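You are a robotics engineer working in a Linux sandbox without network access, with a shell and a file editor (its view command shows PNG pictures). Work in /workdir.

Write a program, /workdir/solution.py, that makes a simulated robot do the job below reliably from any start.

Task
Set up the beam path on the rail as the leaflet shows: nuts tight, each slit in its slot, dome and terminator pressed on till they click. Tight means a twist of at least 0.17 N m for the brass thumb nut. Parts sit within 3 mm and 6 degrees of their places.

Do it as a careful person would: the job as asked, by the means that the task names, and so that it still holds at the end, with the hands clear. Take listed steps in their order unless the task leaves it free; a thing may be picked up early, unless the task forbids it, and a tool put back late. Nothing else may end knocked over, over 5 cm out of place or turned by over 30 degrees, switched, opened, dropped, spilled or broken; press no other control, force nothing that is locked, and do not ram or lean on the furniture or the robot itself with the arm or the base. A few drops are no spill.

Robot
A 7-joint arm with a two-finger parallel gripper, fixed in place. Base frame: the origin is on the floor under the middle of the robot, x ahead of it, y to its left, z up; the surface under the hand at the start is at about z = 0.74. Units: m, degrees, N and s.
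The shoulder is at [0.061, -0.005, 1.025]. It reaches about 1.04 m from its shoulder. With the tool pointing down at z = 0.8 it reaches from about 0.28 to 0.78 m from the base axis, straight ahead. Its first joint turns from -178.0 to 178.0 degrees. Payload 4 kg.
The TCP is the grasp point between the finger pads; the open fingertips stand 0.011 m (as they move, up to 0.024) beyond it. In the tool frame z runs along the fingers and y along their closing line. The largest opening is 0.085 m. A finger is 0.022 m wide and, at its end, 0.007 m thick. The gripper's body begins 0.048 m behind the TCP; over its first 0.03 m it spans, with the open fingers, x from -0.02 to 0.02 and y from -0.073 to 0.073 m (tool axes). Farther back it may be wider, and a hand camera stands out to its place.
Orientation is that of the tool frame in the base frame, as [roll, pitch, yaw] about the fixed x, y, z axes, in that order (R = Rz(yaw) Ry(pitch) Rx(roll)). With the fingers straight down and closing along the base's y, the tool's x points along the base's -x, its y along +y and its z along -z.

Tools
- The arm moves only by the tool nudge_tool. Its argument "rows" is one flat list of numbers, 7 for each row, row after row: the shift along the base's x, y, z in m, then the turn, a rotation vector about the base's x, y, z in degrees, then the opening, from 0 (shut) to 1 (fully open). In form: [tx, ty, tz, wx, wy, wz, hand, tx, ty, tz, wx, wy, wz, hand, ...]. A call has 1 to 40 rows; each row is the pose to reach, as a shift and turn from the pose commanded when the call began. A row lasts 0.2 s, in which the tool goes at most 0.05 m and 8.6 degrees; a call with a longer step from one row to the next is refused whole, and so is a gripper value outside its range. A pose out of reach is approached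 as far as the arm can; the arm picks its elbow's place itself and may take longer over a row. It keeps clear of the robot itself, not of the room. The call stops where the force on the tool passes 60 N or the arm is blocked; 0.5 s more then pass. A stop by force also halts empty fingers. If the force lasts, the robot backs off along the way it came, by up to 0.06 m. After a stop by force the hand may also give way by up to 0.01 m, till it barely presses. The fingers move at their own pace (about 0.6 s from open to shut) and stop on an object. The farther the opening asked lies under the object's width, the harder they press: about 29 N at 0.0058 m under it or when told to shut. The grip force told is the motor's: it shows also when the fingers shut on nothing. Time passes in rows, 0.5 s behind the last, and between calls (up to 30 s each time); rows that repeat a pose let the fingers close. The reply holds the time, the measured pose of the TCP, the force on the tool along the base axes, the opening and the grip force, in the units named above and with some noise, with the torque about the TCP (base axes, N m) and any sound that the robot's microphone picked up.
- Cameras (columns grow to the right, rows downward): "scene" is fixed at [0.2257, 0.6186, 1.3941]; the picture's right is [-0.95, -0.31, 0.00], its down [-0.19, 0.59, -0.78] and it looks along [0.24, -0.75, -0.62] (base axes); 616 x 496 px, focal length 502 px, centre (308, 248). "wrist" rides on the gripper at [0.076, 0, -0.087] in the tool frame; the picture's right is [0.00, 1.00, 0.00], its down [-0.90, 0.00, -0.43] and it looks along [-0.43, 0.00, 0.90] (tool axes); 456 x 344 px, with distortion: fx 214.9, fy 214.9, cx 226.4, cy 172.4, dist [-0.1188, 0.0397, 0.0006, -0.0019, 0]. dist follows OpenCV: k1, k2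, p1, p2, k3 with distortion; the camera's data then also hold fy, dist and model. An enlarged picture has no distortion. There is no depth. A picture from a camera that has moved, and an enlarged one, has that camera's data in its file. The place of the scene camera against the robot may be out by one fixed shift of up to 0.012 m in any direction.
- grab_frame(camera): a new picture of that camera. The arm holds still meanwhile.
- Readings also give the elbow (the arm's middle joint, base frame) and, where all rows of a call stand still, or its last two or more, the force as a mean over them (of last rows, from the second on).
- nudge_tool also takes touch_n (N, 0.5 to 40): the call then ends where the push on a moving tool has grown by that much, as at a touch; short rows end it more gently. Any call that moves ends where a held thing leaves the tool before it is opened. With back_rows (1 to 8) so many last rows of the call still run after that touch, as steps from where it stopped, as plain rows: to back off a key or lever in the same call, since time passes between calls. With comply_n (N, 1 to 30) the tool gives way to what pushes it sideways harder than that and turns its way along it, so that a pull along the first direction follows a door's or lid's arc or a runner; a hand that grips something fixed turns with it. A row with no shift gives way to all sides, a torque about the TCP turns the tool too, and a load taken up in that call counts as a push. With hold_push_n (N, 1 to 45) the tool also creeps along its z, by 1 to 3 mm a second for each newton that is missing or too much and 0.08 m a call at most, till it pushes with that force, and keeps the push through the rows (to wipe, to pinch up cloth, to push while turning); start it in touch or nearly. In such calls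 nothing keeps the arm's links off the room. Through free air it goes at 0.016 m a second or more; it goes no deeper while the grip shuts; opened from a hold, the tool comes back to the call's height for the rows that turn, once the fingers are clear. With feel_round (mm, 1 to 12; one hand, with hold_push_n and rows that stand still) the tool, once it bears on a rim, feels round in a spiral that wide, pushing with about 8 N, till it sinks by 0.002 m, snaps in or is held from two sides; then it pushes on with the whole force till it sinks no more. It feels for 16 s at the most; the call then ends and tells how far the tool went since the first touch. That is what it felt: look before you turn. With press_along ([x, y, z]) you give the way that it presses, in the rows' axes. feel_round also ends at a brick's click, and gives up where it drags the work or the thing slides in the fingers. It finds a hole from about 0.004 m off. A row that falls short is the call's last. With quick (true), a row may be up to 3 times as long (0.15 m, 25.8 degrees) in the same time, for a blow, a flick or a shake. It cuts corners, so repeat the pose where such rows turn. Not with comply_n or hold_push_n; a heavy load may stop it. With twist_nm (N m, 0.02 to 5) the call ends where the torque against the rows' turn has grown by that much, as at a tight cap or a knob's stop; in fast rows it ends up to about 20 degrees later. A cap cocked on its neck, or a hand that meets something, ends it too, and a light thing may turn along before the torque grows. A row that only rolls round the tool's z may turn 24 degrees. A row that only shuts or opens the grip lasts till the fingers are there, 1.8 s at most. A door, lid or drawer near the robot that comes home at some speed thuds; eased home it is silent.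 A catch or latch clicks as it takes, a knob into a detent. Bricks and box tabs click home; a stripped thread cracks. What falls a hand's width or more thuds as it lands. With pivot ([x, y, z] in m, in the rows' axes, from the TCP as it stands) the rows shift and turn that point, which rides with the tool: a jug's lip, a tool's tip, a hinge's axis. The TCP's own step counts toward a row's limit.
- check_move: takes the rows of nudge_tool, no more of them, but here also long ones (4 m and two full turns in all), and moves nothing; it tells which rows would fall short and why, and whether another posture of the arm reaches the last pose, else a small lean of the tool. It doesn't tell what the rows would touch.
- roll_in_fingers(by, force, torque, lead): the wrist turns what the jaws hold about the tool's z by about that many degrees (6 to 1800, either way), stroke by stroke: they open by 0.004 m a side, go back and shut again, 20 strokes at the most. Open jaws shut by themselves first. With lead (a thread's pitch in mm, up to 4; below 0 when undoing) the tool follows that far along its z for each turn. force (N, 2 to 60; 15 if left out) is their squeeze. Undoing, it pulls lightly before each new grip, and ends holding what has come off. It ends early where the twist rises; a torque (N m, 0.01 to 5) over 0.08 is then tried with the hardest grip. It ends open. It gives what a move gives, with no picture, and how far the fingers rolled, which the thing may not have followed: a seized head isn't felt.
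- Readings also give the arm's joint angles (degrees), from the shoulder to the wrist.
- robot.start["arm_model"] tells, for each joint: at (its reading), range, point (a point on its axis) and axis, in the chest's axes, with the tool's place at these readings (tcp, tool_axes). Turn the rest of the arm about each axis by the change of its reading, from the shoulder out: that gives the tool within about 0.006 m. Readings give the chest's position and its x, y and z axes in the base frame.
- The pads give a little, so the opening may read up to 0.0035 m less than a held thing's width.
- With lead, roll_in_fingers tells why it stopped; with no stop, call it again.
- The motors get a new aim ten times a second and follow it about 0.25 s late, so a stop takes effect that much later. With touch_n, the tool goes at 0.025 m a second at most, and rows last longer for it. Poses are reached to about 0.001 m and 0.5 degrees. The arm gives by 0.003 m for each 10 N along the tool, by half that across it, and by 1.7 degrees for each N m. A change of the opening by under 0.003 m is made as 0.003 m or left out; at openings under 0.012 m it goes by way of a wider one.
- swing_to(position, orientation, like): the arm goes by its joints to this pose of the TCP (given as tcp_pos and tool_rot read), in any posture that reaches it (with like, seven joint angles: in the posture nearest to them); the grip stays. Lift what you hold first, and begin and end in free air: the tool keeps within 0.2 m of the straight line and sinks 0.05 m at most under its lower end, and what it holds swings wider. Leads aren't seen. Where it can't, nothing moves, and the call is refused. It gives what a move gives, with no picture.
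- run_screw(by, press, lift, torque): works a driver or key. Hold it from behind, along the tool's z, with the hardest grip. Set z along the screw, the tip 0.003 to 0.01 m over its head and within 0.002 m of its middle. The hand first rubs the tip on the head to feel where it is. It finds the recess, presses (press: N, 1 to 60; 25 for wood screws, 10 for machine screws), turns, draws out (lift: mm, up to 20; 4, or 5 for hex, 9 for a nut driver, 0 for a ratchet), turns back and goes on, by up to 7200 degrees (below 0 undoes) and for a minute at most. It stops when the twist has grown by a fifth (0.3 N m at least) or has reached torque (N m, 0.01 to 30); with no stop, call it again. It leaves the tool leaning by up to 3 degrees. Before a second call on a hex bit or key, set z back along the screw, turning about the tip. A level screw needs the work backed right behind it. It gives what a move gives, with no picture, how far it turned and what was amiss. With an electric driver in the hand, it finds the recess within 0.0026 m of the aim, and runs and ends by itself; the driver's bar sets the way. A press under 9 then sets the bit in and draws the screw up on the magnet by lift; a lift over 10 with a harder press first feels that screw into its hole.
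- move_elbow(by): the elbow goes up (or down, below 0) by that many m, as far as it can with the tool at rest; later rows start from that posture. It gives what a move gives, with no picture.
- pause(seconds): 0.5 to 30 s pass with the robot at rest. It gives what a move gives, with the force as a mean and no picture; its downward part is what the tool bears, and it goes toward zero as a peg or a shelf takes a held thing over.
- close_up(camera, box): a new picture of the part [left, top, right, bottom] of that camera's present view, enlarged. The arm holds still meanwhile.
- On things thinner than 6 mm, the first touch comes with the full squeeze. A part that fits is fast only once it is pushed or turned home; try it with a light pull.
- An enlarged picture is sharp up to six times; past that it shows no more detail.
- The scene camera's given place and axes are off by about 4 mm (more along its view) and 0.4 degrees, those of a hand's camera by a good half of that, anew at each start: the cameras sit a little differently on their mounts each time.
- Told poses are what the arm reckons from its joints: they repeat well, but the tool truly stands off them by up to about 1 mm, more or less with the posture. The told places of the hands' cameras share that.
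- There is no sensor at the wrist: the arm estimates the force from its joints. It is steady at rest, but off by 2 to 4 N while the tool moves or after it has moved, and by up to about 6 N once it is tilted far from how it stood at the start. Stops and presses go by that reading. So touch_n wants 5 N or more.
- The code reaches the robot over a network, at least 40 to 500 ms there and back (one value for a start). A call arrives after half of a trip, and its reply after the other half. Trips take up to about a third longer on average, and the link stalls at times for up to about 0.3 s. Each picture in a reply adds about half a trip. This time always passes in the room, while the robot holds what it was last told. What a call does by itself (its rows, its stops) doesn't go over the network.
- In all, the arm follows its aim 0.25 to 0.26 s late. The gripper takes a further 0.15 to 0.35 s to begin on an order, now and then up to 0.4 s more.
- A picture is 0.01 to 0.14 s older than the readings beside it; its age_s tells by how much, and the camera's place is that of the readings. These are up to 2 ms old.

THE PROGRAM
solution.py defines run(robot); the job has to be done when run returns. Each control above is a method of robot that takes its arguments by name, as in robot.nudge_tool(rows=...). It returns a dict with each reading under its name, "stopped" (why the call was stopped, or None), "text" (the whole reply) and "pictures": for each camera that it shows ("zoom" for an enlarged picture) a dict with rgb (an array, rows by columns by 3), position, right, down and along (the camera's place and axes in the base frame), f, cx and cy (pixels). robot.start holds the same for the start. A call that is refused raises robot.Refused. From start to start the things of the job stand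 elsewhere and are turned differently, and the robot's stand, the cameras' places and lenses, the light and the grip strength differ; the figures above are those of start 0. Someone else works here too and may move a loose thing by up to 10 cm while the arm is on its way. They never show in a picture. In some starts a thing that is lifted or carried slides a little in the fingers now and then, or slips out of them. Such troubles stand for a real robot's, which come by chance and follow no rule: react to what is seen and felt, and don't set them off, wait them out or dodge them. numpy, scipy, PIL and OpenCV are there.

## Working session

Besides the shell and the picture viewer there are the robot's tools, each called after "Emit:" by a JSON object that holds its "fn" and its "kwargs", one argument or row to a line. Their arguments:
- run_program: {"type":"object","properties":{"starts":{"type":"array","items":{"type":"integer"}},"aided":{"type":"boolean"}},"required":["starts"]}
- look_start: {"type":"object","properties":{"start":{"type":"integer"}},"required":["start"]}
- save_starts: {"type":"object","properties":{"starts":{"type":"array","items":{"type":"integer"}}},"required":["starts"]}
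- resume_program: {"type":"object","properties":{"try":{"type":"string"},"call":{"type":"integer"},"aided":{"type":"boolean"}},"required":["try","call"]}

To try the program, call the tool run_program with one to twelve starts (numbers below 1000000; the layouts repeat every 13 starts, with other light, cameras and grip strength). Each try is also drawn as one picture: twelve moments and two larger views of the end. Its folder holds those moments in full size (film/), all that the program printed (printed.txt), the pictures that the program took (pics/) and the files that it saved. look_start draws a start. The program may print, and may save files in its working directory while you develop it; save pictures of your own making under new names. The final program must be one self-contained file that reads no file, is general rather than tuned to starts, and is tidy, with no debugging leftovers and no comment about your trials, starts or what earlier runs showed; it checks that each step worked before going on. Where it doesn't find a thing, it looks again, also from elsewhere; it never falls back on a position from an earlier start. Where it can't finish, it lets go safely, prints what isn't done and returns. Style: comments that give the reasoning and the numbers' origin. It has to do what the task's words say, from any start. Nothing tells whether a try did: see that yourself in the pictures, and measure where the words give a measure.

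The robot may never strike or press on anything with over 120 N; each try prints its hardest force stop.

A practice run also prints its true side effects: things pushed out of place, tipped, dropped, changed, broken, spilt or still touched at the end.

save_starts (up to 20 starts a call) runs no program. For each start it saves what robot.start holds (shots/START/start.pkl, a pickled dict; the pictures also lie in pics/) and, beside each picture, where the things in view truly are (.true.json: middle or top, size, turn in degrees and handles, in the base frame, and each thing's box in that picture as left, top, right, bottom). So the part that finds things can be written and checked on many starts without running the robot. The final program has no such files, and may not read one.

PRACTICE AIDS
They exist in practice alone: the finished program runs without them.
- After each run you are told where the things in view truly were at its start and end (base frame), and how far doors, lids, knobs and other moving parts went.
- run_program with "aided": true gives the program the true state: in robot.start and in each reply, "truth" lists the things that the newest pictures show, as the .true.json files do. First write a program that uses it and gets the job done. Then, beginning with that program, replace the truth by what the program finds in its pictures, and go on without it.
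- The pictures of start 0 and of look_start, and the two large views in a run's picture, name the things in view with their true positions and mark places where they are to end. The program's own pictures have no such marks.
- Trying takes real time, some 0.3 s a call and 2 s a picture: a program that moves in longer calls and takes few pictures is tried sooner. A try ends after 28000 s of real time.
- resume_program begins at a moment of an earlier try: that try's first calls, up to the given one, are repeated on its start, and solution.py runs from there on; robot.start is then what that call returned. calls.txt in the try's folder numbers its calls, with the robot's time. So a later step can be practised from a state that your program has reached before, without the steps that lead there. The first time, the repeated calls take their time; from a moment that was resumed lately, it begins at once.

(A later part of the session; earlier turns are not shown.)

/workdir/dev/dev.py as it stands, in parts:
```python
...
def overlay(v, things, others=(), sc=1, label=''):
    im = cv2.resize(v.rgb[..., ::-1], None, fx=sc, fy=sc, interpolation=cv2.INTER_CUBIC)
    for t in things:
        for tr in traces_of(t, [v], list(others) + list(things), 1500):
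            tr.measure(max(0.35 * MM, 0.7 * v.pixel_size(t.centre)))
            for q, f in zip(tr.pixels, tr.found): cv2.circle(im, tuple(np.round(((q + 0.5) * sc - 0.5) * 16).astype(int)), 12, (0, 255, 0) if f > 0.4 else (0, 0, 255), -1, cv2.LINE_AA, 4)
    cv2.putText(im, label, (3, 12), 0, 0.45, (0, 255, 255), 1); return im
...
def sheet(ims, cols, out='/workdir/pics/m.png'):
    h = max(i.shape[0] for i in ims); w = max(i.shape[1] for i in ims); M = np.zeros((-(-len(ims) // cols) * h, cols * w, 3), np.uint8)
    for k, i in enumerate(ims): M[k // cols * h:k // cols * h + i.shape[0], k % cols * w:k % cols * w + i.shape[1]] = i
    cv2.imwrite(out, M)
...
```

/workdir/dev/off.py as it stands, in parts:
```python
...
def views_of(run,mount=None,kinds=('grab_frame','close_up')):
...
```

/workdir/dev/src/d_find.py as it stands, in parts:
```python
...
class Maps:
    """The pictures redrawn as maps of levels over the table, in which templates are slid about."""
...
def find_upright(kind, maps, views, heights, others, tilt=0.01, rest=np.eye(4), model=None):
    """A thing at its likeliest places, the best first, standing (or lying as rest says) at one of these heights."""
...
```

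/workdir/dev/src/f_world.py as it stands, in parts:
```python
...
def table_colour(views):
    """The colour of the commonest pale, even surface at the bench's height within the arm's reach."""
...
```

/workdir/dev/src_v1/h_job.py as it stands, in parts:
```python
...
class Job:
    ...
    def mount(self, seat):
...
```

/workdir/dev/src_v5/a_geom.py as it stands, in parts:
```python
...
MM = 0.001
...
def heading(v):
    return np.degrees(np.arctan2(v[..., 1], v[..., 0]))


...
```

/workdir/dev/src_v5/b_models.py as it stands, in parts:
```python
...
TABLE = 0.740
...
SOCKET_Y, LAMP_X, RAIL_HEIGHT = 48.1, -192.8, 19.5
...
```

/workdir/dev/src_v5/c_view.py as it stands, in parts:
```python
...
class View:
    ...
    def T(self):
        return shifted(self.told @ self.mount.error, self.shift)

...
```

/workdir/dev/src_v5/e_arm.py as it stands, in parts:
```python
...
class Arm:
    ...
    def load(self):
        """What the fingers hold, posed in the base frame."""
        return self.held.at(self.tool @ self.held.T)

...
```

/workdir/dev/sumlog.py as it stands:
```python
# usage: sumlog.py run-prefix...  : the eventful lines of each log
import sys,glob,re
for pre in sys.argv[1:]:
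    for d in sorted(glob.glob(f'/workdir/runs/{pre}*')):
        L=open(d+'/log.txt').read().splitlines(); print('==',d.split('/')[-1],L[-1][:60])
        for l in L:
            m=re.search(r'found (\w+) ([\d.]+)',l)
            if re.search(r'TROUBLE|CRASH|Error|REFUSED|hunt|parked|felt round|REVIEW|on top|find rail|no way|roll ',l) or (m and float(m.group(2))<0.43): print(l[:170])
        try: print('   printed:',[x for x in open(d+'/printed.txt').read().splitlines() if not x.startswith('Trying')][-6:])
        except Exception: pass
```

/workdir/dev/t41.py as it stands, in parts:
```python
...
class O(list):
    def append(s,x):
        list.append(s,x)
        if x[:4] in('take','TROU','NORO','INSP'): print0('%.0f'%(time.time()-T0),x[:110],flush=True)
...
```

Emit:
{"fn": "run_program", "kwargs": {
  "starts": [53,55,56,57]
}}

```text
start 53: the program ran to its end; ended at 1858 s after 582 calls; force stops 0; side effects: none; picture: runs/020_start53/film.png
truly, at the start (base frame, m): alignment rail middle [0.457, 0.513, 0.788], turned -41.0 degrees; silver slit holder middle [0.085, 0.665, 0.772], turned -45.0 degrees; sample stage middle [0.164, 0.598, 0.762], turned -45.0 degrees; teal slit holder middle [0.187, 0.811, 0.772], turned -143.0 degrees; strip detector middle [0.264, 0.697, 0.783], turned -45.0 degrees; brass scatter screen middle [0.187, 0.694, 0.774], turned -45.0 degrees; orange foil cassette middle [0.675, 0.306, 0.748], turned 107.0 degrees; red divergence slit middle [0.743, 0.264, 0.763], turned -10.0 degrees; yellow beam mask middle [0.655, 0.117, 0.771], turned -157.0 degrees; blue guard slit middle [0.564, 0.245, 0.771], turned -154.0 degrees; green receiving slit middle [0.748, 0.113, 0.744], turned 70.0 degrees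; white beta filter middle [0.702, 0.231, 0.76], turned 45.0 degrees; purple attenuator middle [0.648, 0.168, 0.774], turned -45.0 degrees; orange foil cassette middle [0.707, 0.299, 0.763], turned -42.0 degrees; pink powder mount middle [0.486, 0.253, 0.747], turned -72.0 degrees; brass thumb nut middle [0.481, 0.182, 0.749], turned 78.0 degrees
truly, at the end (base frame, m): alignment rail middle [0.457, 0.513, 0.788], turned -41.0 degrees; silver slit holder middle [0.381, 0.583, 0.784], turned -41.0 degrees; sample stage middle [0.46, 0.526, 0.774], turned -41.0 degrees; teal slit holder middle [0.527, 0.454, 0.784], turned -41.0 degrees; strip detector middle [0.597, 0.394, 0.795], turned -41.0 degrees; brass scatter screen middle [0.476, 0.544, 0.794], turned -41.0 degrees; orange foil cassette middle [0.562, 0.443, 0.803], turned -41.0 degrees; red divergence slit middle [0.385, 0.6, 0.803], turned 139.0 degrees; yellow beam mask middle [0.403, 0.584, 0.803], turned -41.0 degrees; blue guard slit middle [0.42, 0.569, 0.803], turned -41.0 degrees; green receiving slit middle [0.508, 0.491, 0.803], turned 139.0 degrees; white beta filter middle [0.525, 0.475, 0.803], turned 139.0 degrees; purple attenuator middle [0.543, 0.46, 0.803], turned -41.0 degrees; orange foil cassette middle [0.366, 0.616, 0.803], turned -42.0 degrees; pink powder mount middle [0.464, 0.53, 0.791], turned -85.0 degrees; brass thumb nut middle [0.499, 0.422, 0.775], turned 56.0 degrees
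Trying again: the fingers did not close properly on the green part.
The beam path is set up.

start 55: the program ran to its end; ended at 1675 s after 587 calls; force stops 0; side effects: none; picture: runs/020_start55/film.png
truly, at the start (base frame, m): alignment rail middle [0.56, -0.165, 0.788], turned -88.0 degrees; silver slit holder middle [0.445, 0.219, 0.772], turned -93.0 degrees; sample stage middle [0.448, 0.116, 0.762], turned -93.0 degrees; teal slit holder middle [0.595, 0.21, 0.772], turned -93.0 degrees; strip detector middle [0.588, 0.106, 0.783], turned -93.0 degrees; brass scatter screen middle [0.534, 0.162, 0.774], turned -93.0 degrees; orange foil cassette middle [0.533, -0.5, 0.774], turned -90.0 degrees; red divergence slit middle [0.641, -0.467, 0.763], turned -22.0 degrees; yellow beam mask middle [0.326, -0.503, 0.763], turned -170.0 degrees; blue guard slit middle [0.625, -0.519, 0.763], turned -164.0 degrees; green receiving slit middle [0.37, -0.407, 0.763], turned -71.0 degrees; white beta filter middle [0.526, -0.401, 0.758], turned 92.0 degrees; purple attenuator middle [0.477, -0.54, 0.774], turned -90.0 degrees; orange foil cassette middle [0.588, -0.507, 0.763], turned -102.0 degrees; pink powder mount middle [0.45, -0.363, 0.747], turned -122.0 degrees; brass thumb nut middle [0.371, -0.445, 0.755], turned 90.0 degrees
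truly, at the end (base frame, m): alignment rail middle [0.56, -0.165, 0.788], turned -88.0 degrees; silver slit holder middle [0.56, -0.062, 0.784], turned -88.0 degrees; sample stage middle [0.572, -0.159, 0.774], turned -89.0 degrees; teal slit holder middle [0.566, -0.256, 0.784], turned -88.0 degrees; strip detector middle [0.569, -0.349, 0.795], turned -88.0 degrees; brass scatter screen middle [0.597, -0.158, 0.794], turned -89.0 degrees; orange foil cassette middle [0.573, -0.028, 0.803], turned -88.0 degrees; red divergence slit middle [0.574, -0.053, 0.803], turned -88.0 degrees; yellow beam mask middle [0.575, -0.076, 0.803], turned -88.0 degrees; blue guard slit middle [0.576, -0.1, 0.803], turned -89.0 degrees; green receiving slit middle [0.58, -0.216, 0.803], turned -88.0 degrees; white beta filter middle [0.581, -0.24, 0.803], turned -88.0 degrees; purple attenuator middle [0.582, -0.263, 0.803], turned -88.0 degrees; orange foil cassette middle [0.583, -0.288, 0.803], turned -88.0 degrees; pink powder mount middle [0.578, -0.158, 0.791], turned -95.0 degrees; brass thumb nut middle [0.519, -0.161, 0.775], turned 84.0 degrees
Trying again: the yellow part slipped out of the fingers.
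The beam path is set up.

start 56: the program ran to its end; ended at 1280 s after 331 calls; force stops 0; side effects: none; picture: runs/020_start56/film.png
truly, at the start (base frame, m): alignment rail middle [0.598, -0.056, 0.788], turned -91.0 degrees; silver slit holder middle [0.497, 0.316, 0.772], turned -91.0 degrees; sample stage middle [0.505, 0.213, 0.762], turned -91.0 degrees; teal slit holder middle [0.647, 0.314, 0.772], turned -91.0 degrees; strip detector middle [0.646, 0.21, 0.783], turned -91.0 degrees; brass scatter screen middle [0.589, 0.263, 0.774], turned -91.0 degrees; orange foil cassette middle [0.583, -0.4, 0.774], turned -90.0 degrees; red divergence slit middle [0.628, -0.364, 0.763], turned -124.0 degrees; yellow beam mask middle [0.516, -0.514, 0.771], turned -149.0 degrees; blue guard slit middle [0.684, -0.37, 0.763], turned -53.0 degrees; green receiving slit middle [0.487, -0.558, 0.755], turned 34.0 degrees; white beta filter middle [0.658, -0.443, 0.763], turned 164.0 degrees; purple attenuator middle [0.527, -0.44, 0.774], turned -90.0 degrees; orange foil cassette middle [0.602, -0.298, 0.755], turned -91.0 degrees; pink powder mount middle [0.49, -0.189, 0.747], turned 69.0 degrees; brass thumb nut middle [0.385, -0.322, 0.751], turned -168.0 degrees
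truly, at the end (base frame, m): alignment rail middle [0.598, -0.056, 0.788], turned -91.0 degrees; silver slit holder middle [0.42, -0.103, 0.764], turned 60.0 degrees; sample stage middle [0.505, 0.213, 0.762], turned -91.0 degrees; teal slit holder middle [0.647, 0.314, 0.772], turned -91.0 degrees; strip detector middle [0.646, 0.21, 0.783], turned -91.0 degrees; brass scatter screen middle [0.589, 0.263, 0.774], turned -91.0 degrees; orange foil cassette middle [0.583, -0.4, 0.774], turned -90.0 degrees; red divergence slit middle [0.628, -0.364, 0.763], turned -124.0 degrees; yellow beam mask middle [0.516, -0.514, 0.771], turned -149.0 degrees; blue guard slit middle [0.684, -0.37, 0.763], turned -53.0 degrees; green receiving slit middle [0.487, -0.558, 0.755], turned 34.0 degrees; white beta filter middle [0.658, -0.443, 0.763], turned 164.0 degrees; purple attenuator middle [0.527, -0.44, 0.774], turned -90.0 degrees; orange foil cassette middle [0.602, -0.298, 0.755], turned -91.0 degrees; pink powder mount middle [0.49, -0.189, 0.747], turned 69.0 degrees; brass thumb nut middle [0.421, -0.395, 0.755], turned 90.0 degrees
Trying again: no free way leads to the next pose.
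Trying again: no free way leads to the next pose.
Trying again: no free way leads to the next pose.
Trying again: no free way leads to the next pose.
Trying again: no free way leads to the next pose.
Trying again: no free way leads to the next pose.
Trying again: no free way leads to the next pose.
Trying again: no free way leads to the next pose.
Trying again: no free way leads to the next pose.
Trying again: the silver part slipped out of the fingers.
Trying again: no free way leads to the next pose.
Trying again: no free way leads to the next pose.
Trying again: no free way leads to the next pose.
Trying again: no free way leads to the next pose.
Trying again: no free way leads to the next pose.
Trying again: no free way leads to the next pose.
Trying again: no free way leads to the next pose.
Trying again: no free way leads to the next pose.
Trying again: no free way leads to the next pose.
Trying again: no free way leads to the next pose.
Stopped: the silver part on the rail could not be mounted.
Not done: the silver part on the rail.
Not done: the stage part on the rail.
Not done: the teal part on the rail.
Not done: the detector part on the rail.
Not done: the nut part on the silver.
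Not done: the nut part on the stage.
Not done: the nut part on the teal.
Not done: the nut part on the detector.
Not done: the orange part on the silver.
Not done: the red part on the silver.
Not done: the yellow part on the silver.
Not done: the blue part on the silver.
Not done: the green part on the teal.
Not done: the white part on the teal.
Not done: the purple part on the teal.
Not done: the orange part on the teal.
Not done: the powder part on the stage.
Not done: the dome part on the rail.
Not done: the screen part on the stage.
Not done: the terminator part on the detector.

start 57: the program ran to its end; ended at 1519 s after 567 calls; force stops 0; side effects: none; picture: runs/020_start57/film.png
truly, at the start (base frame, m): alignment rail middle [0.533, -0.197, 0.788], turned 146.0 degrees; silver slit holder middle [0.431, 0.207, 0.772], turned -88.0 degrees; sample stage middle [0.474, 0.063, 0.761], turned 168.0 degrees; teal slit holder middle [0.581, 0.213, 0.772], turned -88.0 degrees; strip detector middle [0.584, 0.109, 0.783], turned -88.0 degrees; brass scatter screen middle [0.525, 0.159, 0.774], turned -88.0 degrees; orange foil cassette middle [0.527, -0.425, 0.771], turned 72.0 degrees; red divergence slit middle [0.586, -0.463, 0.763], turned -18.0 degrees; yellow beam mask middle [0.487, -0.632, 0.763], turned -67.0 degrees; blue guard slit middle [0.483, -0.423, 0.771], turned 117.0 degrees; green receiving slit middle [0.477, -0.58, 0.774], turned -90.0 degrees; white beta filter middle [0.622, -0.528, 0.763], turned -106.0 degrees; purple attenuator middle [0.477, -0.54, 0.774], turned -90.0 degrees; orange foil cassette middle [0.477, -0.5, 0.774], turned -90.0 degrees; pink powder mount middle [0.42, -0.465, 0.755],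 turned -90.0 degrees; brass thumb nut middle [0.424, -0.629, 0.749], turned -141.0 degrees
truly, at the end (base frame, m): alignment rail middle [0.533, -0.197, 0.788], turned 146.0 degrees; silver slit holder middle [0.617, -0.257, 0.784], turned 146.0 degrees; sample stage middle [0.531, -0.209, 0.774], turned 145.0 degrees; teal slit holder middle [0.456, -0.148, 0.784], turned 146.0 degrees; strip detector middle [0.38, -0.096, 0.795], turned 146.0 degrees; brass scatter screen middle [0.518, -0.23, 0.794], turned 145.0 degrees; orange foil cassette middle [0.42, -0.141, 0.803], turned 145.0 degrees; red divergence slit middle [0.616, -0.274, 0.803], turned -34.0 degrees; yellow beam mask middle [0.596, -0.261, 0.803], turned -34.0 degrees; blue guard slit middle [0.577, -0.247, 0.803], turned 146.0 degrees; green receiving slit middle [0.479, -0.181, 0.803], turned -34.0 degrees; white beta filter middle [0.46, -0.169, 0.803], turned -36.0 degrees; purple attenuator middle [0.441, -0.155, 0.803], turned -34.0 degrees; orange foil cassette middle [0.636, -0.288, 0.803], turned -35.0 degrees; pink powder mount middle [0.528, -0.214, 0.791], turned -180.0 degrees; brass thumb nut middle [0.407, -0.062, 0.775], turned 78.0 degrees
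Trying again: the terminator part can't be put in as it is held.
Trying again: the terminator part can't be put in as it is held.
Trying again: the terminator part can't be put in as it is held.
Trying again: the terminator part can't be put in as it is held.
The beam path is set up.
```

```bash
cd /workdir; python3 dev/sumlog.py 020 | cut -c1-150 | grep -v "no free way" | head -90
```

```text
== 020_start53 [581 2294s] END 909 MB 208 s cpu
[163 563s]   roll 2293  ; fingers rolled: 2.0 ; strokes: 2 ; stopped: the twist at the wrist rose to the torque asked for -68
[192 851s]   roll 2293  ; fingers rolled: 1.0 ; strokes: 2 ; stopped: the twist at the wrist rose to the torque asked for -70.8
[221 1053s]   roll 2356  ; fingers rolled: 1.0 ; strokes: 2 ; stopped: the twist at the wrist rose to the torque asked for -73.6
[234 1084s]   parked at [ 0.1 -0.1  1.3] [-0.4  0.7  2.2]
[265 1366s]   roll 2279  ; fingers rolled: 0.0 ; strokes: 2 ; stopped: the twist at the wrist rose to the torque asked for -55.3
[352 1583s] TROUBLE the fingers did not close properly on the green part
[352 1583s] hunt green [0.748 0.112 0.744]
[380 1644s]   parked at [ 0.7 -0.1 -0.6] [0.  1.5 4.5]
[457 1950s]   parked at [-0.4  0.6  2.7] [-0.4 -1.2  0.5]
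[565 2254s]   pressed on top 30 [-7.6 -8.  29.8] snap None
[568 2266s] REFUSED nudge_tool row 1 steps farther than a row can; nothing moved
[568 2266s] no way to a station
   printed: ['The beam path is set up.']
== 020_start55 [587 2409s] END 890 MB 189 s cpu
[59 86s] found screen 0.382 [0.534 0.162 0.774] tilt 1
[94 253s]   felt round  ; stopped in row 3: it sank and bears again, or is held from two sides; the commanded pose is now the measured one
[162 612s]   roll 2293  ; fingers rolled: 0.0 ; strokes: 2 ; stopped: the twist at the wrist rose to the torque asked for -75
[191 927s]   roll 2293  ; fingers rolled: 2.0 ; strokes: 2 ; stopped: the twist at the wrist rose to the torque asked for -64.8
[204 963s]   parked at [ 0.2 -0.6 -1.5] [-0.7 -1.4  2. ]
[232 1182s]   roll 2145  ; fingers rolled: 1.0 ; strokes: 2 ; stopped: the twist at the wrist rose to the torque asked for -66
[245 1218s]   parked at [ 0.1 -0.1  0. ] [-0.1 -0.6  0.6]
[274 1507s]   roll 2253  ; fingers rolled: 1.0 ; strokes: 2 ; stopped: the twist at the wrist rose to the torque asked for -7
[321 1613s] TROUBLE the yellow part slipped out of the fingers
[321 1613s] hunt yellow [ 0.488 -0.228  0.871]
[350 1696s]   parked at [ 0.4 -0.  -0. ] [0.7 0.  2.1]
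[425 1963s]   parked at [-0.   0.2  0.1] [-0.2 -0.5  0.2]
[527 2243s]   pressed on top 30 [-10.4  -0.9  30.7] snap None
   printed: ['The beam path is set up.']
== 020_start56 [331 4331s] END 679 MB 3206 s cpu
[61 93s] found screen 0.38 [0.589 0.263 0.774] tilt 2
[61 181s] found powder 0.38 [ 0.489 -0.189  0.747] tilt 3
[77 459s]   parked at [ 0.4  0.2 -0.6] [ 0.5  0.  -1.5]
[89 733s]   parked at [ 0.8 -0.3 -0.6] [ 0.8 -2.2 -3. ]
[101 954s]   parked at [-0.4  0.  -1. ] [ 1.1 -0.7 -0.4]
[113 1161s]   parked at [-0.3 -0.3 -0.7] [ 1.   0.7 -0.2]
[126 1377s]   parked at [-0.2  0.2  2.2] [ 2.8 -0.5 -4.9]
[139 1598s]   parked at [ 0.  -0.  -0.5] [-0.9  2.   2.4]
[151 1814s]   parked at [-0.3  0.4 -0.3] [-1.   0.4 -2.9]
[164 2053s]   parked at [ 0.5 -0.3 -1. ] [ 3.3 -1.8 -2.3]
[176 2266s]   parked at [ 0.7  0.5 -0.8] [ 4.2 -0.5 -1.2]
[186 2285s] TROUBLE the silver part slipped out of the fingers
[186 2285s] hunt silver [ 0.421 -0.042  0.785]
[202 2320s] found silver 0.38 [ 0.421 -0.05   0.763] tilt 0
[218 2556s]   parked at [ 0.2 -0.1 -0.8] [ 0.8 -3.1 -4.2]
[230 2767s]   parked at [ 0.2 -0.1 -0.5] [ 3.6 -0.5 -3. ]
[242 2975s]   parked at [-0.  -0.  -0.9] [ 3.4 -1.7 -3. ]
[254 3174s]   parked at [ 0.   0.6 -0.8] [ 3.  -0.7 -3.4]
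[266 3363s]   parked at [ 0.   0.  -0.9] [ 3.3 -1.2 -3.9]
[278 3556s]   parked at [ 0.2  0.1 -0.9] [ 3.4  0.1 -4. ]
[290 3749s]   parked at [ 0.3  0.1 -0.3] [ 2.3 -1.6 -2.9]
[302 3938s]   parked at [-0.1  0.1 -0.7] [ 4.2 -0.5 -3.5]
[314 4129s]   parked at [ 0.3  0.2 -0.8] [ 3.4 -1.  -2.2]
[326 4327s]   parked at [ 0.1  0.3 -0.4] [ 2.6 -0.7 -2.6]
   printed: ['Not done: the purple part on the teal.', 'Not done: the orange part on the teal.', 'Not done: the powder part on the stage.', 'Not done:
== 020_start57 [567 1956s] END 812 MB 164 s cpu
[58 77s] found screen 0.41 [0.525 0.16  0.775] tilt 2
[159 507s]   roll 2293  ; fingers rolled: 2.0 ; strokes: 2 ; stopped: the twist at the wrist rose to the torque asked for -65.1
[190 766s]   roll 2281  ; fingers rolled: 0.0 ; strokes: 2 ; stopped: the twist at the wrist rose to the torque asked for -64.8
[219 978s]   roll 2293  ; fingers rolled: 0.0 ; strokes: 2 ; stopped: the twist at the wrist rose to the torque asked for -74.3
[233 1014s]   parked at [ 0.8  0.1 -1.1] [-1.5 -1.8  3. ]
[263 1270s]   roll 2268  ; fingers rolled: 0.0 ; strokes: 2 ; stopped: the twist at the wrist rose to the torque asked for -64.9
[478 1743s]   parked at [ 0.4  0.1 -0.4] [-1.8  0.8  5.8]
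[489 1758s] TROUBLE the terminator part can't be put in as it is held
[491 1777s]   parked at [0.4 0.4 0.3] [0.1 0.9 6.6]
[501 1789s] TROUBLE the terminator part can't be put in as it is held
[503 1806s]   parked at [ 0.4 -0.1 -0.1] [-0.8  0.8  1.9]
[513 1819s] TROUBLE the terminator part can't be put in as it is held
[515 1834s]   parked at [0.1 0.3 0.8] [0.6 1.  0.1]
[525 1846s] TROUBLE the terminator part can't be put in as it is held
[527 1862s]   parked at [-0.  -0.2  0.2] [1.8 1.4 1.9]
   printed: ['The beam path is set up.']
```

```bash
cd /workdir; head -70 runs/020_start56/log.txt | cut -c1-170
```

```text
[16 35s] overview [('rail', 0.34, array([ 0.614, -0.058]), -91), ('tray', 0.48, array([ 0.499, -0.421]), 0), ('mat', 0.26, array([0.567, 0.274]), -1), ('leaflet', 0.27, a
[47 62s]   elbow 0.0164 [-18.7  13.1 -41.5 115.7  -5.5  28.9 123.8]
[61 77s] mount [ 0.  -0.6  0.3] [-0.089 -0.227  0.06 ]
[61 80s]     outline teal [0. 0. 1.] 0.564 [0.647 0.315 0.772]
[61 80s]   candidates [('teal', 0.56)]
[61 82s]     outline silver [0. 0. 1.] 0.469 [0.497 0.317 0.772]
[61 82s]   candidates [('silver', 0.47)]
[61 87s]     outline detector [0. 0. 1.] 0.453 [0.646 0.211 0.783]
[61 87s]   candidates [('detector', 0.45)]
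[61 90s]     outline stage [0. 0. 1.] 0.59 [0.505 0.213 0.762]
[61 90s]   candidates [('stage', 0.59)]
[61 93s]     outline screen [0. 0. 1.] 0.38 [0.589 0.263 0.774]
[61 93s]   candidates [('screen', 0.38)]
[61 93s]   candidates [('silver', 0.45)]
[61 93s]   candidates [('detector', 0.45)]
[61 93s]   candidates [('screen', 0.38)]
[61 93s]   candidates [('silver', 0.45), ('detector', 0.45), ('screen', 0.38)]
[61 93s] found teal 0.57 [0.647 0.315 0.772] tilt 0
[61 93s] found stage 0.588 [0.505 0.213 0.762] tilt 0
[61 93s] found detector 0.453 [0.646 0.211 0.783] tilt 0
[61 93s] found silver 0.446 [0.497 0.317 0.772] tilt 0
[61 93s] found screen 0.38 [0.589 0.263 0.774] tilt 2
[61 97s]   candidates [('red', 0.53)]
[61 102s]   candidates [('blue', 0.63)]
[61 110s]   candidates [('green', 0.48), ('green', 0.48), ('green', 0.48)]
[61 115s]   candidates [('purple', 0.6)]
[61 124s]   candidates [('orange', 0.67), ('orange', 0.12), ('orange', 0.14), ('orange', 0.07)]
[61 126s]   candidates [('powder', 0.53)]
[61 129s]   candidates [('dome', 0.72)]
[61 134s]   candidates [('yellow', 0.49)]
[61 140s]   candidates [('nut', 0.61), ('nut', 0.52), ('nut', 0.53), ('nut', 0.5)]
[61 149s]   candidates [('terminator', 0.45), ('terminator', 0.16), ('terminator', 0.13), ('terminator', 0.11), ('terminator', 0.23), ('terminator', 0.08)]
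[61 152s]   candidates [('white', 0.59)]
[61 153s]     outline green [0. 0. 1.] 0.0839 [ 0.49  -0.563  0.761]
[61 154s]     outline green [0.997 0.    0.075] 0.183 [ 0.602 -0.3    0.759]
[61 156s]     outline green [-0.     1.     0.006] 0.478 [ 0.487 -0.558  0.755]
[61 156s]     outline green [-0. -0. -1.] 0.0557 [ 0.755 -0.239  0.771]
[61 158s]     leaning green 0.478 [ 0.487 -0.558  0.755] [0.008 1.    0.006]
[61 161s]     leaning green 0.183 [ 0.602 -0.3    0.759] [0.958 0.009 0.287]
[61 163s]     leaning green 0.0528 [ 0.595 -0.317  0.762] [-0.032 -0.004 -0.999]
[61 166s]     leaning green 0.035 [ 0.612 -0.327  0.766] [ 0.412  0.736 -0.537]
[61 166s]   candidates [('green', 0.48)]
[61 167s]     outline orange [0. 0. 1.] 0.665 [ 0.583 -0.4    0.773]
[61 167s]   candidates [('orange', 0.66)]
[61 168s]     outline terminator [0. 0. 1.] 0.215 [ 0.636 -0.53   0.775]
[61 169s]     outline terminator [0.991 0.131 0.   ] 0.296 [ 0.37  -0.506  0.748]
[61 169s]     outline terminator [-0. -0. -1.] 0.182 [ 0.726 -0.518  0.772]
[61 171s]     leaning terminator 0.473 [ 0.376 -0.507  0.748] [0.963 0.269 0.028]
[61 171s]     leaning terminator 0.155 [ 0.777 -0.538  0.753] [-0.031 -0.01   0.999]
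[61 171s]     leaning terminator 0.186 [ 0.747 -0.526  0.753] [ 0.025 -0.023  0.999]
[61 173s]     leaning terminator 0.185 [ 0.64  -0.542  0.753] [-0.007  0.015  1.   ]
[61 173s]   candidates [('terminator', 0.47)]
[61 181s]   candidates [('green', 0.48), ('green', 0.48), ('green', 0.48), ('orange', 0.12), ('orange', 0.14), ('orange', 0.07), ('terminator', 0.45), ('terminator', 0.16
[61 181s] found red 0.555 [ 0.628 -0.364  0.763] tilt 1
[61 181s] found blue 0.632 [ 0.684 -0.37   0.763] tilt 0
[61 181s] found purple 0.597 [ 0.527 -0.44   0.774] tilt 0
[61 181s] found orange 0.662 [ 0.583 -0.4    0.773] tilt 0
[61 181s] found powder 0.38 [ 0.489 -0.189  0.747] tilt 3
[61 181s] found dome 0.717 [ 0.47  -0.424  0.76 ] tilt 0
[61 181s] found yellow 0.493 [ 0.516 -0.514  0.771] tilt 1
[61 181s] found nut 0.611 [ 0.383 -0.45   0.752] tilt 55
[61 181s] found nut 0.534 [ 0.579 -0.528  0.749] tilt 15
[61 181s] found nut 0.522 [ 0.384 -0.322  0.751] tilt 56
[61 181s] found nut 0.501 [ 0.421 -0.395  0.756] tilt 2
[61 181s] found white 0.593 [ 0.658 -0.443  0.763] tilt 0
[61 181s] found green 0.478 [ 0.487 -0.558  0.755] tilt 90
[61 181s] found terminator 0.447 [ 0.376 -0.507  0.748] tilt 88
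[68 207s]   candidates [('powder', 0.63)]
[68 207s] found powder 0.632 [ 0.49  -0.189  0.745] tilt 0
[68 207s] STATE silver
```

```bash
cd /workdir; sed -n 70,100p runs/020_start56/log.txt | cut -c1-200; sed -n 66,80p runs/020_start56/calls.log | cut -c1-330
```

```text
[68 207s] STATE silver
[68 212s] take silver cost 5.51 lean in part 30 lean 30 tip [-30.6   0.   44.2] 44 56
[70 218s] confirm silver was 0.446 now 0.412 moved [ 0.1  0.3 -0.3] 0.49
[72 222s]   at grasp: touched False [-0.5 -0.2 -0.6] 0.248 joints [47.3 68.  -4.  41.8 22.7 94.4 36.5] force [0.2 1.8 0.3]
[73 224s]   width 43.9 of 44 force [ 0.2  1.8 -0.3]
[74 225s]   held silver support 0.75 0.75  change in tool [-0.  -0.6  1.1] [ 0.  -0.2  0.1]
[75 230s] TROUBLE no free way leads to the next pose
[77 459s]   parked at [ 0.4  0.2 -0.6] [ 0.5  0.  -1.5]
[80 462s] confirm silver was 0.43 now 0.439 moved [ 0.2  0.2 -0.5] 0.22
[80 466s] take silver cost 5.52 lean in part 30 lean 30 tip [-30.6   0.   44.2] 44 56
[82 470s] confirm silver was 0.43 now 0.448 moved [-0.  -0.2 -0.3] 0.0806
[84 474s]   at grasp: touched False [ 0.1  0.1 -1. ] 0.245 joints [ 36.7  42.3  -2.6 105.7  29.9  56.1  28.9] force [1.5 0.4 1.3]
[85 475s]   width 43.9 of 44 force [0.9 1.3 2.2]
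[86 476s]   held silver support 0.73 0.73  change in tool [-0.1  0.2  0.1] [-0.1 -0.4  0.1]
[87 482s] TROUBLE no free way leads to the next pose
[89 733s]   parked at [ 0.8 -0.3 -0.6] [ 0.8 -2.2 -3. ]
[92 737s] confirm silver was 0.43 now 0.449 moved [ 0.8  0.7 -0.6] 0.33
[92 740s] take silver cost 5.52 lean in part 30 lean 30 tip [-30.6   0.   44.2] 44 56
[94 744s] confirm silver was 0.43 now 0.389 moved [ 0.1 -0.  -0.3] 0.16
[96 749s]   at grasp: touched False [-0.5 -0.3  0.5] 0.295 joints [ 36.4  42.2  -3.2 105.7  30.3  56.4  28.7] force [ 0.4 -0.5  0. ]
[97 752s]   width 43.9 of 44 force [ 1.4 -0.3 -0.3]
[98 752s]   held silver support 0.73 0.73  change in tool [-0.6 -0.5  0.7] [-0.2 -0.4 -0. ]
[99 757s] TROUBLE no free way leads to the next pose
[101 954s]   parked at [-0.4  0.  -1. ] [ 1.1 -0.7 -0.4]
[104 956s] confirm silver was 0.43 now 0.481 moved [ 0.1  0.3 -0.4] 0.485
[104 958s] take silver cost 5.51 lean in part 30 lean 30 tip [-30.6   0.   44.2] 44 56
[106 960s] confirm silver was 0.43 now 0.474 moved [ 0.2 -0.1 -0.2] 0.147
[108 964s]   at grasp: touched False [-0.5  0.3 -0.7] 0.348 joints [20.6 50.7  3.2 83.9  3.1 74.9 10. ] force [ 2.1 -0.3 -0.2]
[109 965s]   width 43.9 of 44 force [ 1.2 -0.8  0.7]
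[110 966s]   held silver support 0.75 0.75  change in tool [-0.5 -0.7  0.7] [ 0.3 -0.  -0.2]
[111 970s] TROUBLE no free way leads to the next pose
66 nudge_tool {'rows': 32} | clock: 134.8 ; tcp_pos: [0.4461, -0.1772, 0.9047] ; tool_rot: [174.2, -16.5, -2.1] ; force: [2.5, 0.1, -1.6] ; moment: [0.01, 0.04, -0.06] ; grip_width: 0.0853 ; grasp_force: 0.1 ; joint angles: [-16.8, 16.1, 10.9, 120.9, -10.3, 26.2, 32.5] ; elbow: [0.1709, -0.039, 1.4291] ; joints allow a turn abou
67 nudge_tool {'rows': 21} | clock: 139.6 ; tcp_pos: [0.458, -0.172, 0.9085] ; tool_rot: [168.4, 7.9, 79.1] ; force: [2.4, -0.5, -1.0] ; moment: [0.24, 0.27, 0.25] ; grip_width: 0.0853 ; grasp_force: 0.0 ; joint angles: [-23.1, 18.9, -4.9, 114.1, 13.5, 35.1, 88.2] ; elbow: [0.183, -0.058, 1.4229] ; joints allow a turn about the 
68 close_up {'camera': 'wrist', 'box': [189.1, 101.3, 265.6, 159.0]} | 
69 nudge_tool {'rows': 22} | clock: 150.4 ; tcp_pos: [0.5128, 0.3855, 0.8596] ; tool_rot: [-179.8, 29.7, 89.4] ; force: [0.7, -1.3, -1.7] ; moment: [0.07, -0.19, 0.15] ; grip_width: 0.0564 ; grasp_force: 0.0 ; joint angles: [48.8, 69.7, -4.0, 28.2, 22.3, 105.5, 39.8] ; elbow: [0.3239, 0.2929, 1.171] ; joints allow a turn about t
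70 close_up {'camera': 'wrist', 'box': [99.9, 86.5, 324.6, 256.0]} | 
71 nudge_tool {'rows': 1} | clock: 151.4 ; tcp_pos: [0.5122, 0.3812, 0.8492] ; tool_rot: [-179.7, 30.2, 89.3] ; force: [0.0, 1.1, -1.1] ; moment: [-0.18, -0.17, 0.33] ; grip_width: 0.0561 ; grasp_force: 0.1 ; joint angles: [48.7, 69.8, -3.9, 30.2, 22.4, 104.0, 39.2] ; elbow: [0.3251, 0.2932, 1.171] ; joints allow a turn about th
72 nudge_tool {'rows': 23, 'touch_n': 8} | clock: 156.5 ; tcp_pos: [0.5118, 0.3583, 0.8103] ; tool_rot: [179.8, 30.3, 89.1] ; force: [0.2, 1.8, 0.3] ; moment: [-0.19, -0.04, 0.26] ; grip_width: 0.0561 ; grasp_force: 0.0 ; joint angles: [47.3, 68.0, -4.0, 41.8, 22.7, 94.4, 36.5] ; elbow: [0.328, 0.2831, 1.1832] ; joints allow a t
73 nudge_tool {'rows': 1} | clock: 158.2 ; tcp_pos: [0.5122, 0.3585, 0.8109] ; tool_rot: [179.7, 30.3, 89.1] ; force: [0.2, 1.8, -0.3] ; mean force: [-0.13, 1.66, -0.16] ; moment: [-0.2, -0.2, 0.24] ; grip_width: 0.0439 ; grasp_force: 30.6 ; joint angles: [47.3, 68.0, -4.0, 41.7, 22.7, 94.5, 36.5] ; elbow: [0.328, 0.2831, 1.1832
74 close_up {'camera': 'wrist', 'box': [104.8, 123.5, 311.8, 279.7]} | 
75 nudge_tool {'rows': 8, 'touch_n': 15} | clock: 160.6 ; tcp_pos: [0.5126, 0.3587, 0.8329] ; tool_rot: [179.7, 30.0, 89.0] ; force: [-0.2, 0.9, -7.1] ; moment: [-0.29, -0.31, 0.12] ; grip_width: 0.0439 ; grasp_force: 30.2 ; joint angles: [47.2, 66.3, -4.0, 41.1, 22.6, 96.3, 37.3] ; elbow: [0.326, 0.2791, 1.1941] ; joints allow 
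76 nudge_tool {'rows': 22} | clock: 195.6 ; tcp_pos: [0.4093, 0.1257, 0.8282] ; tool_rot: [179.7, 29.8, 89.8] ; force: [0.6, -0.8, -4.8] ; moment: [0.29, 0.02, 0.32] ; grip_width: 0.0439 ; grasp_force: 30.7 ; joint angles: [36.2, 39.0, -3.4, 105.5, 29.4, 59.2, 30.0] ; elbow: [0.2761, 0.1519, 1.3522] ; joints allow a turn about t
77 nudge_tool {'rows': 23, 'touch_n': 6} | clock: 200.8 ; tcp_pos: [0.4101, 0.1264, 0.803] ; tool_rot: [179.7, 30.2, 89.7] ; force: [0.5, 0.0, -1.5] ; moment: [0.03, -0.06, 0.39] ; grip_width: 0.0439 ; grasp_force: 31.3 ; joint angles: [37.4, 42.2, -2.1, 105.8, 29.9, 56.1, 28.5] ; elbow: [0.2881, 0.1669, 1.337] ; joints allow a 
78 nudge_tool {'rows': 1} | clock: 202.3 ; tcp_pos: [0.41, 0.1264, 0.8031] ; tool_rot: [179.7, 30.1, 89.7] ; force: [0.0, 0.1, -2.8] ; mean force: [-0.06, 0.14, -3.19] ; moment: [-0.07, -0.25, 0.33] ; grip_width: 0.0544 ; grasp_force: 0.0 ; joint angles: [37.3, 42.1, -2.1, 105.9, 29.9, 56.0, 28.5] ; elbow: [0.2871, 0.1669, 1.336
79 nudge_tool {'rows': 6} | clock: 204.1 ; tcp_pos: [0.41, 0.1261, 0.8517] ; tool_rot: [-179.8, 29.9, 90.1] ; force: [1.1, 0.1, -2.6] ; moment: [-0.16, -0.16, -0.03] ; grip_width: 0.0544 ; grasp_force: 0.0 ; joint angles: [36.1, 36.6, -3.5, 104.1, 28.0, 62.7, 32.6] ; elbow: [0.2649, 0.1432, 1.363] ; joints allow a turn about the
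80 close_up {'camera': 'wrist', 'box': [85.9, 59.7, 335.1, 247.8]} | 
```

View /workdir/runs/020_start56/film.png

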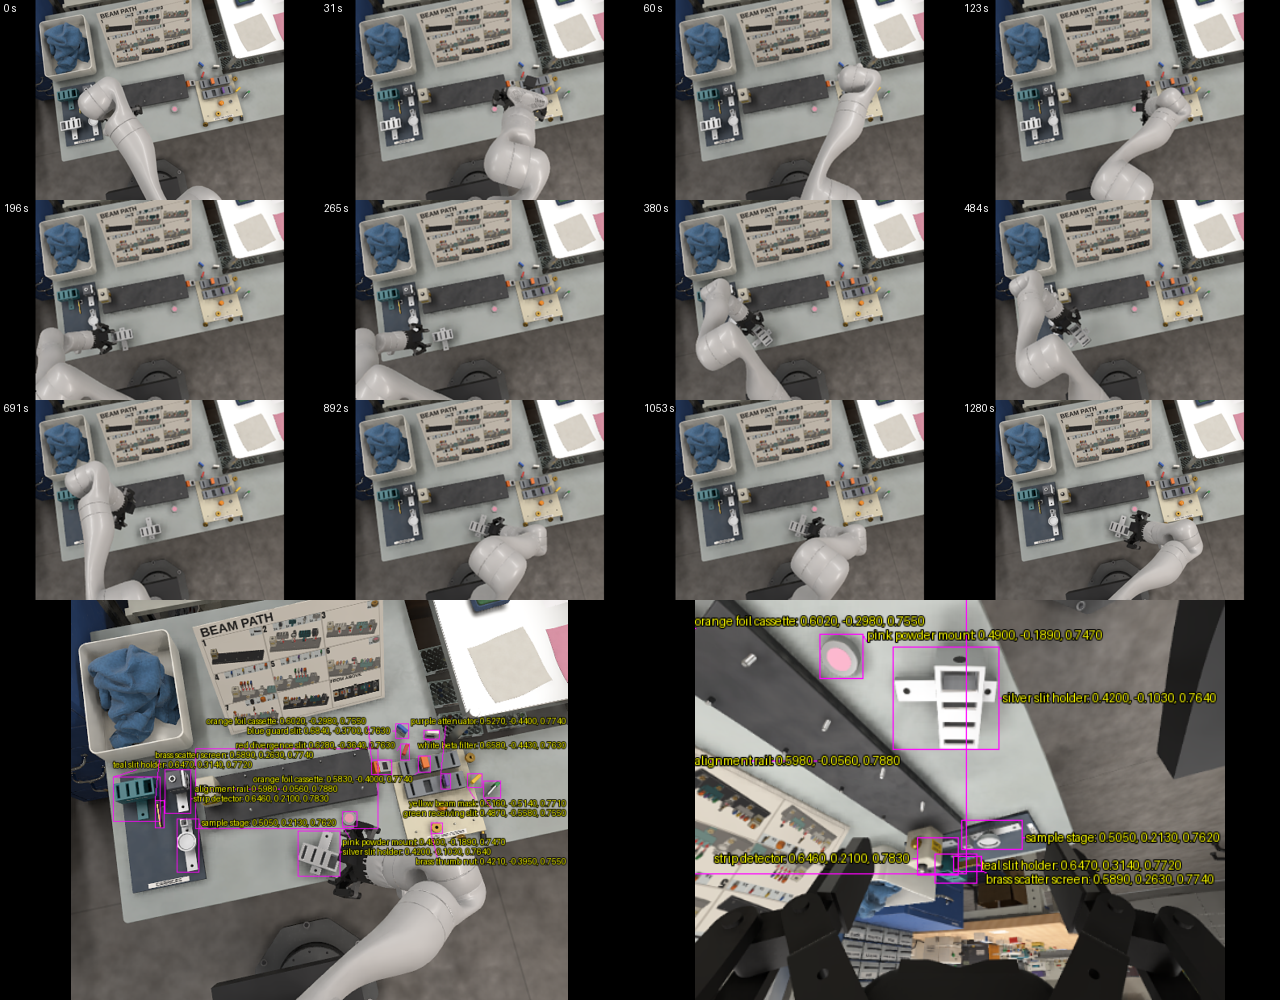

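```bash
cd /workdir; grep -h overview runs/02*/log.txt runs/019*/log.txt runs/017*/log.txt runs/016*/log.txt | sed 's/array//g' | cut -c1-220
```

```text
[16 35s] overview [('rail', 0.45, ([0.468, 0.524]), -41), ('tray', 0.6, ([0.616, 0.162]), 46), ('mat', 0.34, ([0.164, 0.684]), 45), ('leaflet', 0.7, ([0.625, 0.546]), 33)]
[16 30s] overview [('rail', 0.31, ([ 0.576, -0.167]), -89), ('tray', 0.53, ([ 0.451, -0.523]), 0), ('mat', 0.25, ([0.514, 0.172]), -4), ('leaflet', 0.6, ([ 0.782, -0.23 ]), 4)]
[16 35s] overview [('rail', 0.34, ([ 0.614, -0.058]), -91), ('tray', 0.48, ([ 0.499, -0.421]), 0), ('mat', 0.26, ([0.567, 0.274]), -1), ('leaflet', 0.27, ([ 0.783, -0.151]), -178)]
[16 32s] overview [('rail', 0.43, ([ 0.524, -0.21 ]), 146), ('tray', 0.46, ([ 0.453, -0.519]), 0), ('mat', 0.35, ([0.503, 0.173]), 2), ('leaflet', 0.69, ([ 0.779, -0.161]), -2)]
[16 42s] overview [('rail', 0.48, ([ 0.595, -0.125]), -93), ('tray', 0.53, ([ 0.451, -0.468]), 0), ('mat', 0.37, ([0.5  , 0.222]), 0), ('leaflet', 0.65, ([ 0.75 , -0.208]), -18)]
[16 40s] overview [('rail', 0.47, ([ 0.52, -0.11]), -92), ('tray', 0.48, ([ 0.398, -0.469]), 0), ('mat', 0.38, ([0.454, 0.232]), 4), ('leaflet', 0.62, ([ 0.659, -0.143]), -11)]
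[16 44s] overview [('rail', 0.38, ([0.459, 0.452]), -40), ('tray', 0.49, ([0.615, 0.094]), 45), ('mat', 0.25, ([0.156, 0.625]), 42), ('leaflet', 0.66, ([0.665, 0.484]), 27)]
[11 22s] overview [('rail', 0.38, ([ 0.595, -0.128]), -94), ('tray', 0.56, ([ 0.452, -0.471]), 0), ('mat', 0.43, ([0.501, 0.219]), 0), ('leaflet', 0.38, ([ 0.751, -0.213]), -18)]
[11 24s] overview [('rail', 0.27, ([0.471, 0.524]), -41), ('tray', 0.44, ([0.616, 0.163]), 45), ('mat', 0.25, ([0.162, 0.679]), 44), ('leaflet', 0.17, ([0.769, 0.616]), -150)]
[15 38s] overview [('rail', 0.27, ([0.471, 0.524]), -41), ('tray', 0.44, ([0.616, 0.163]), 45), ('mat', 0.25, ([0.162, 0.679]), 44), ('leaflet', 0.17, ([0.769, 0.616]), -150)]
[11 20s] overview [('rail', 0.51, ([ 0.521, -0.112]), -92), ('tray', 0.52, ([ 0.4  , -0.472]), 0), ('mat', 0.48, ([0.456, 0.232]), 4), ('leaflet', 0.43, ([ 0.953, -0.221]), 169)]
[11 25s] overview [('rail', 0.46, ([ 0.581, -0.164]), -88), ('tray', 0.52, ([ 0.454, -0.523]), 0), ('mat', 0.42, ([0.515, 0.175]), -3), ('leaflet', 0.31, ([ 0.786, -0.226]), 4)]
[11 22s] overview [('rail', 0.36, ([ 0.616, -0.055]), -91), ('tray', 0.51, ([ 0.503, -0.42 ]), 0), ('mat', 0.39, ([0.569, 0.275]), -1), ('leaflet', 0.35, ([ 0.784, -0.144]), 3)]
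[11 24s] overview [('rail', 0.47, ([ 0.521, -0.211]), 146), ('tray', 0.43, ([ 0.448, -0.519]), 0), ('mat', 0.37, ([0.501, 0.169]), 2), ('leaflet', 0.21, ([ 0.94 , -0.132]), 170)]
[11 22s] overview [('rail', 0.37, ([ 0.572, -0.158]), -88), ('tray', 0.46, ([ 0.451, -0.521]), 0), ('mat', 0.4, ([0.5  , 0.169]), 0), ('leaflet', 0.37, ([ 0.735, -0.324]), 6)]
[11 33s] overview [('rail', 0.32, ([0.465, 0.526]), -41), ('tray', 0.45, ([0.614, 0.165]), 45), ('mat', 0.28, ([0.16 , 0.685]), 45), ('leaflet', 0.32, ([0.622, 0.546]), 33)]
[11 34s] overview [('rail', 0.42, ([ 0.525, -0.112]), -92), ('tray', 0.49, ([ 0.405, -0.472]), 1), ('mat', 0.39, ([0.459, 0.234]), 4), ('leaflet', 0.32, ([ 0.666, -0.141]), -11)]
[11 30s] overview [('rail', 0.46, ([ 0.577, -0.163]), -88), ('tray', 0.54, ([ 0.451, -0.519]), 0), ('mat', 0.45, ([0.512, 0.175]), -3), ('leaflet', 0.37, ([ 0.78 , -0.227]), 4)]
[11 32s] overview [('rail', 0.36, ([ 0.615, -0.061]), -91), ('tray', 0.48, ([ 0.499, -0.426]), 0), ('mat', 0.32, ([0.57, 0.27]), -1), ('leaflet', 0.34, ([ 0.783, -0.149]), 3)]
```

```bash
cd /workdir; export OMP_NUM_THREADS=1 OPENBLAS_NUM_THREADS=1; cat > dev/t45.py <<'EOF'
# overview candidates on recorded runs
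exec(open('/workdir/dev/off.py').read())
def first_calls(run,n):
    out=[];f=open(glob.glob(f'/workdir/runs/{run}*')[0]+'/calls.pkl','rb')
    while len(out)<n: out.append(pickle.load(f))
    return out
def overview_views(run):
    global calls
    calls=lambda run:first_calls(run,20)
    V,eyes=views_of(run,kinds=('grab_frame',));eyes.mount.table_colour=table_colour(V);return V
if __name__=='__main__':
  for run in sys.argv[1:]:
    V=overview_views(run);maps,found=Maps(V,(-0.6,-1.05),(1.1,1.05),6*MM),[]
    print(run,len(V))
    for kind in ('rail','tray','mat','leaflet'):
        c=find_upright(kind,maps,V,[TABLE+RAIL_HEIGHT*MM*(kind=='rail')],found);found.append(c[0])
        print('  ',kind,[(round(t.likeness,2),t.T[:2,3].round(3).tolist(),round(heading(t.T[:3,0]))) for t in c[:4]])
    if len(sys.argv)==2: sheet([overlay(v,found) for v in V],3)
EOF
python3 dev/t45.py 020_start56
```

```text
020_start56 7
   rail [(0.34, [0.614, -0.058], -91), (0.15, [0.579, -0.058], 89), (0.14, [0.613, -0.103], -91), (0.14, [0.613, -0.103], -91)]
   tray [(0.48, [0.499, -0.421], 0), (0.23, [0.446, -0.421], 0), (0.17, [0.449, -0.423], 180), (0.17, [0.499, -0.422], -180)]
   mat [(0.26, [0.567, 0.274], -1), (0.21, [0.5, 0.274], -1), (0.2, [0.568, 0.274], 179), (0.17, [0.5, 0.275], 179)]
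   leaflet [(0.27, [0.783, -0.151], -178), (0.25, [0.786, -0.083], -179), (0.19, [0.543, -0.067], 180), (0.15, [0.639, -0.162], 2)]
```

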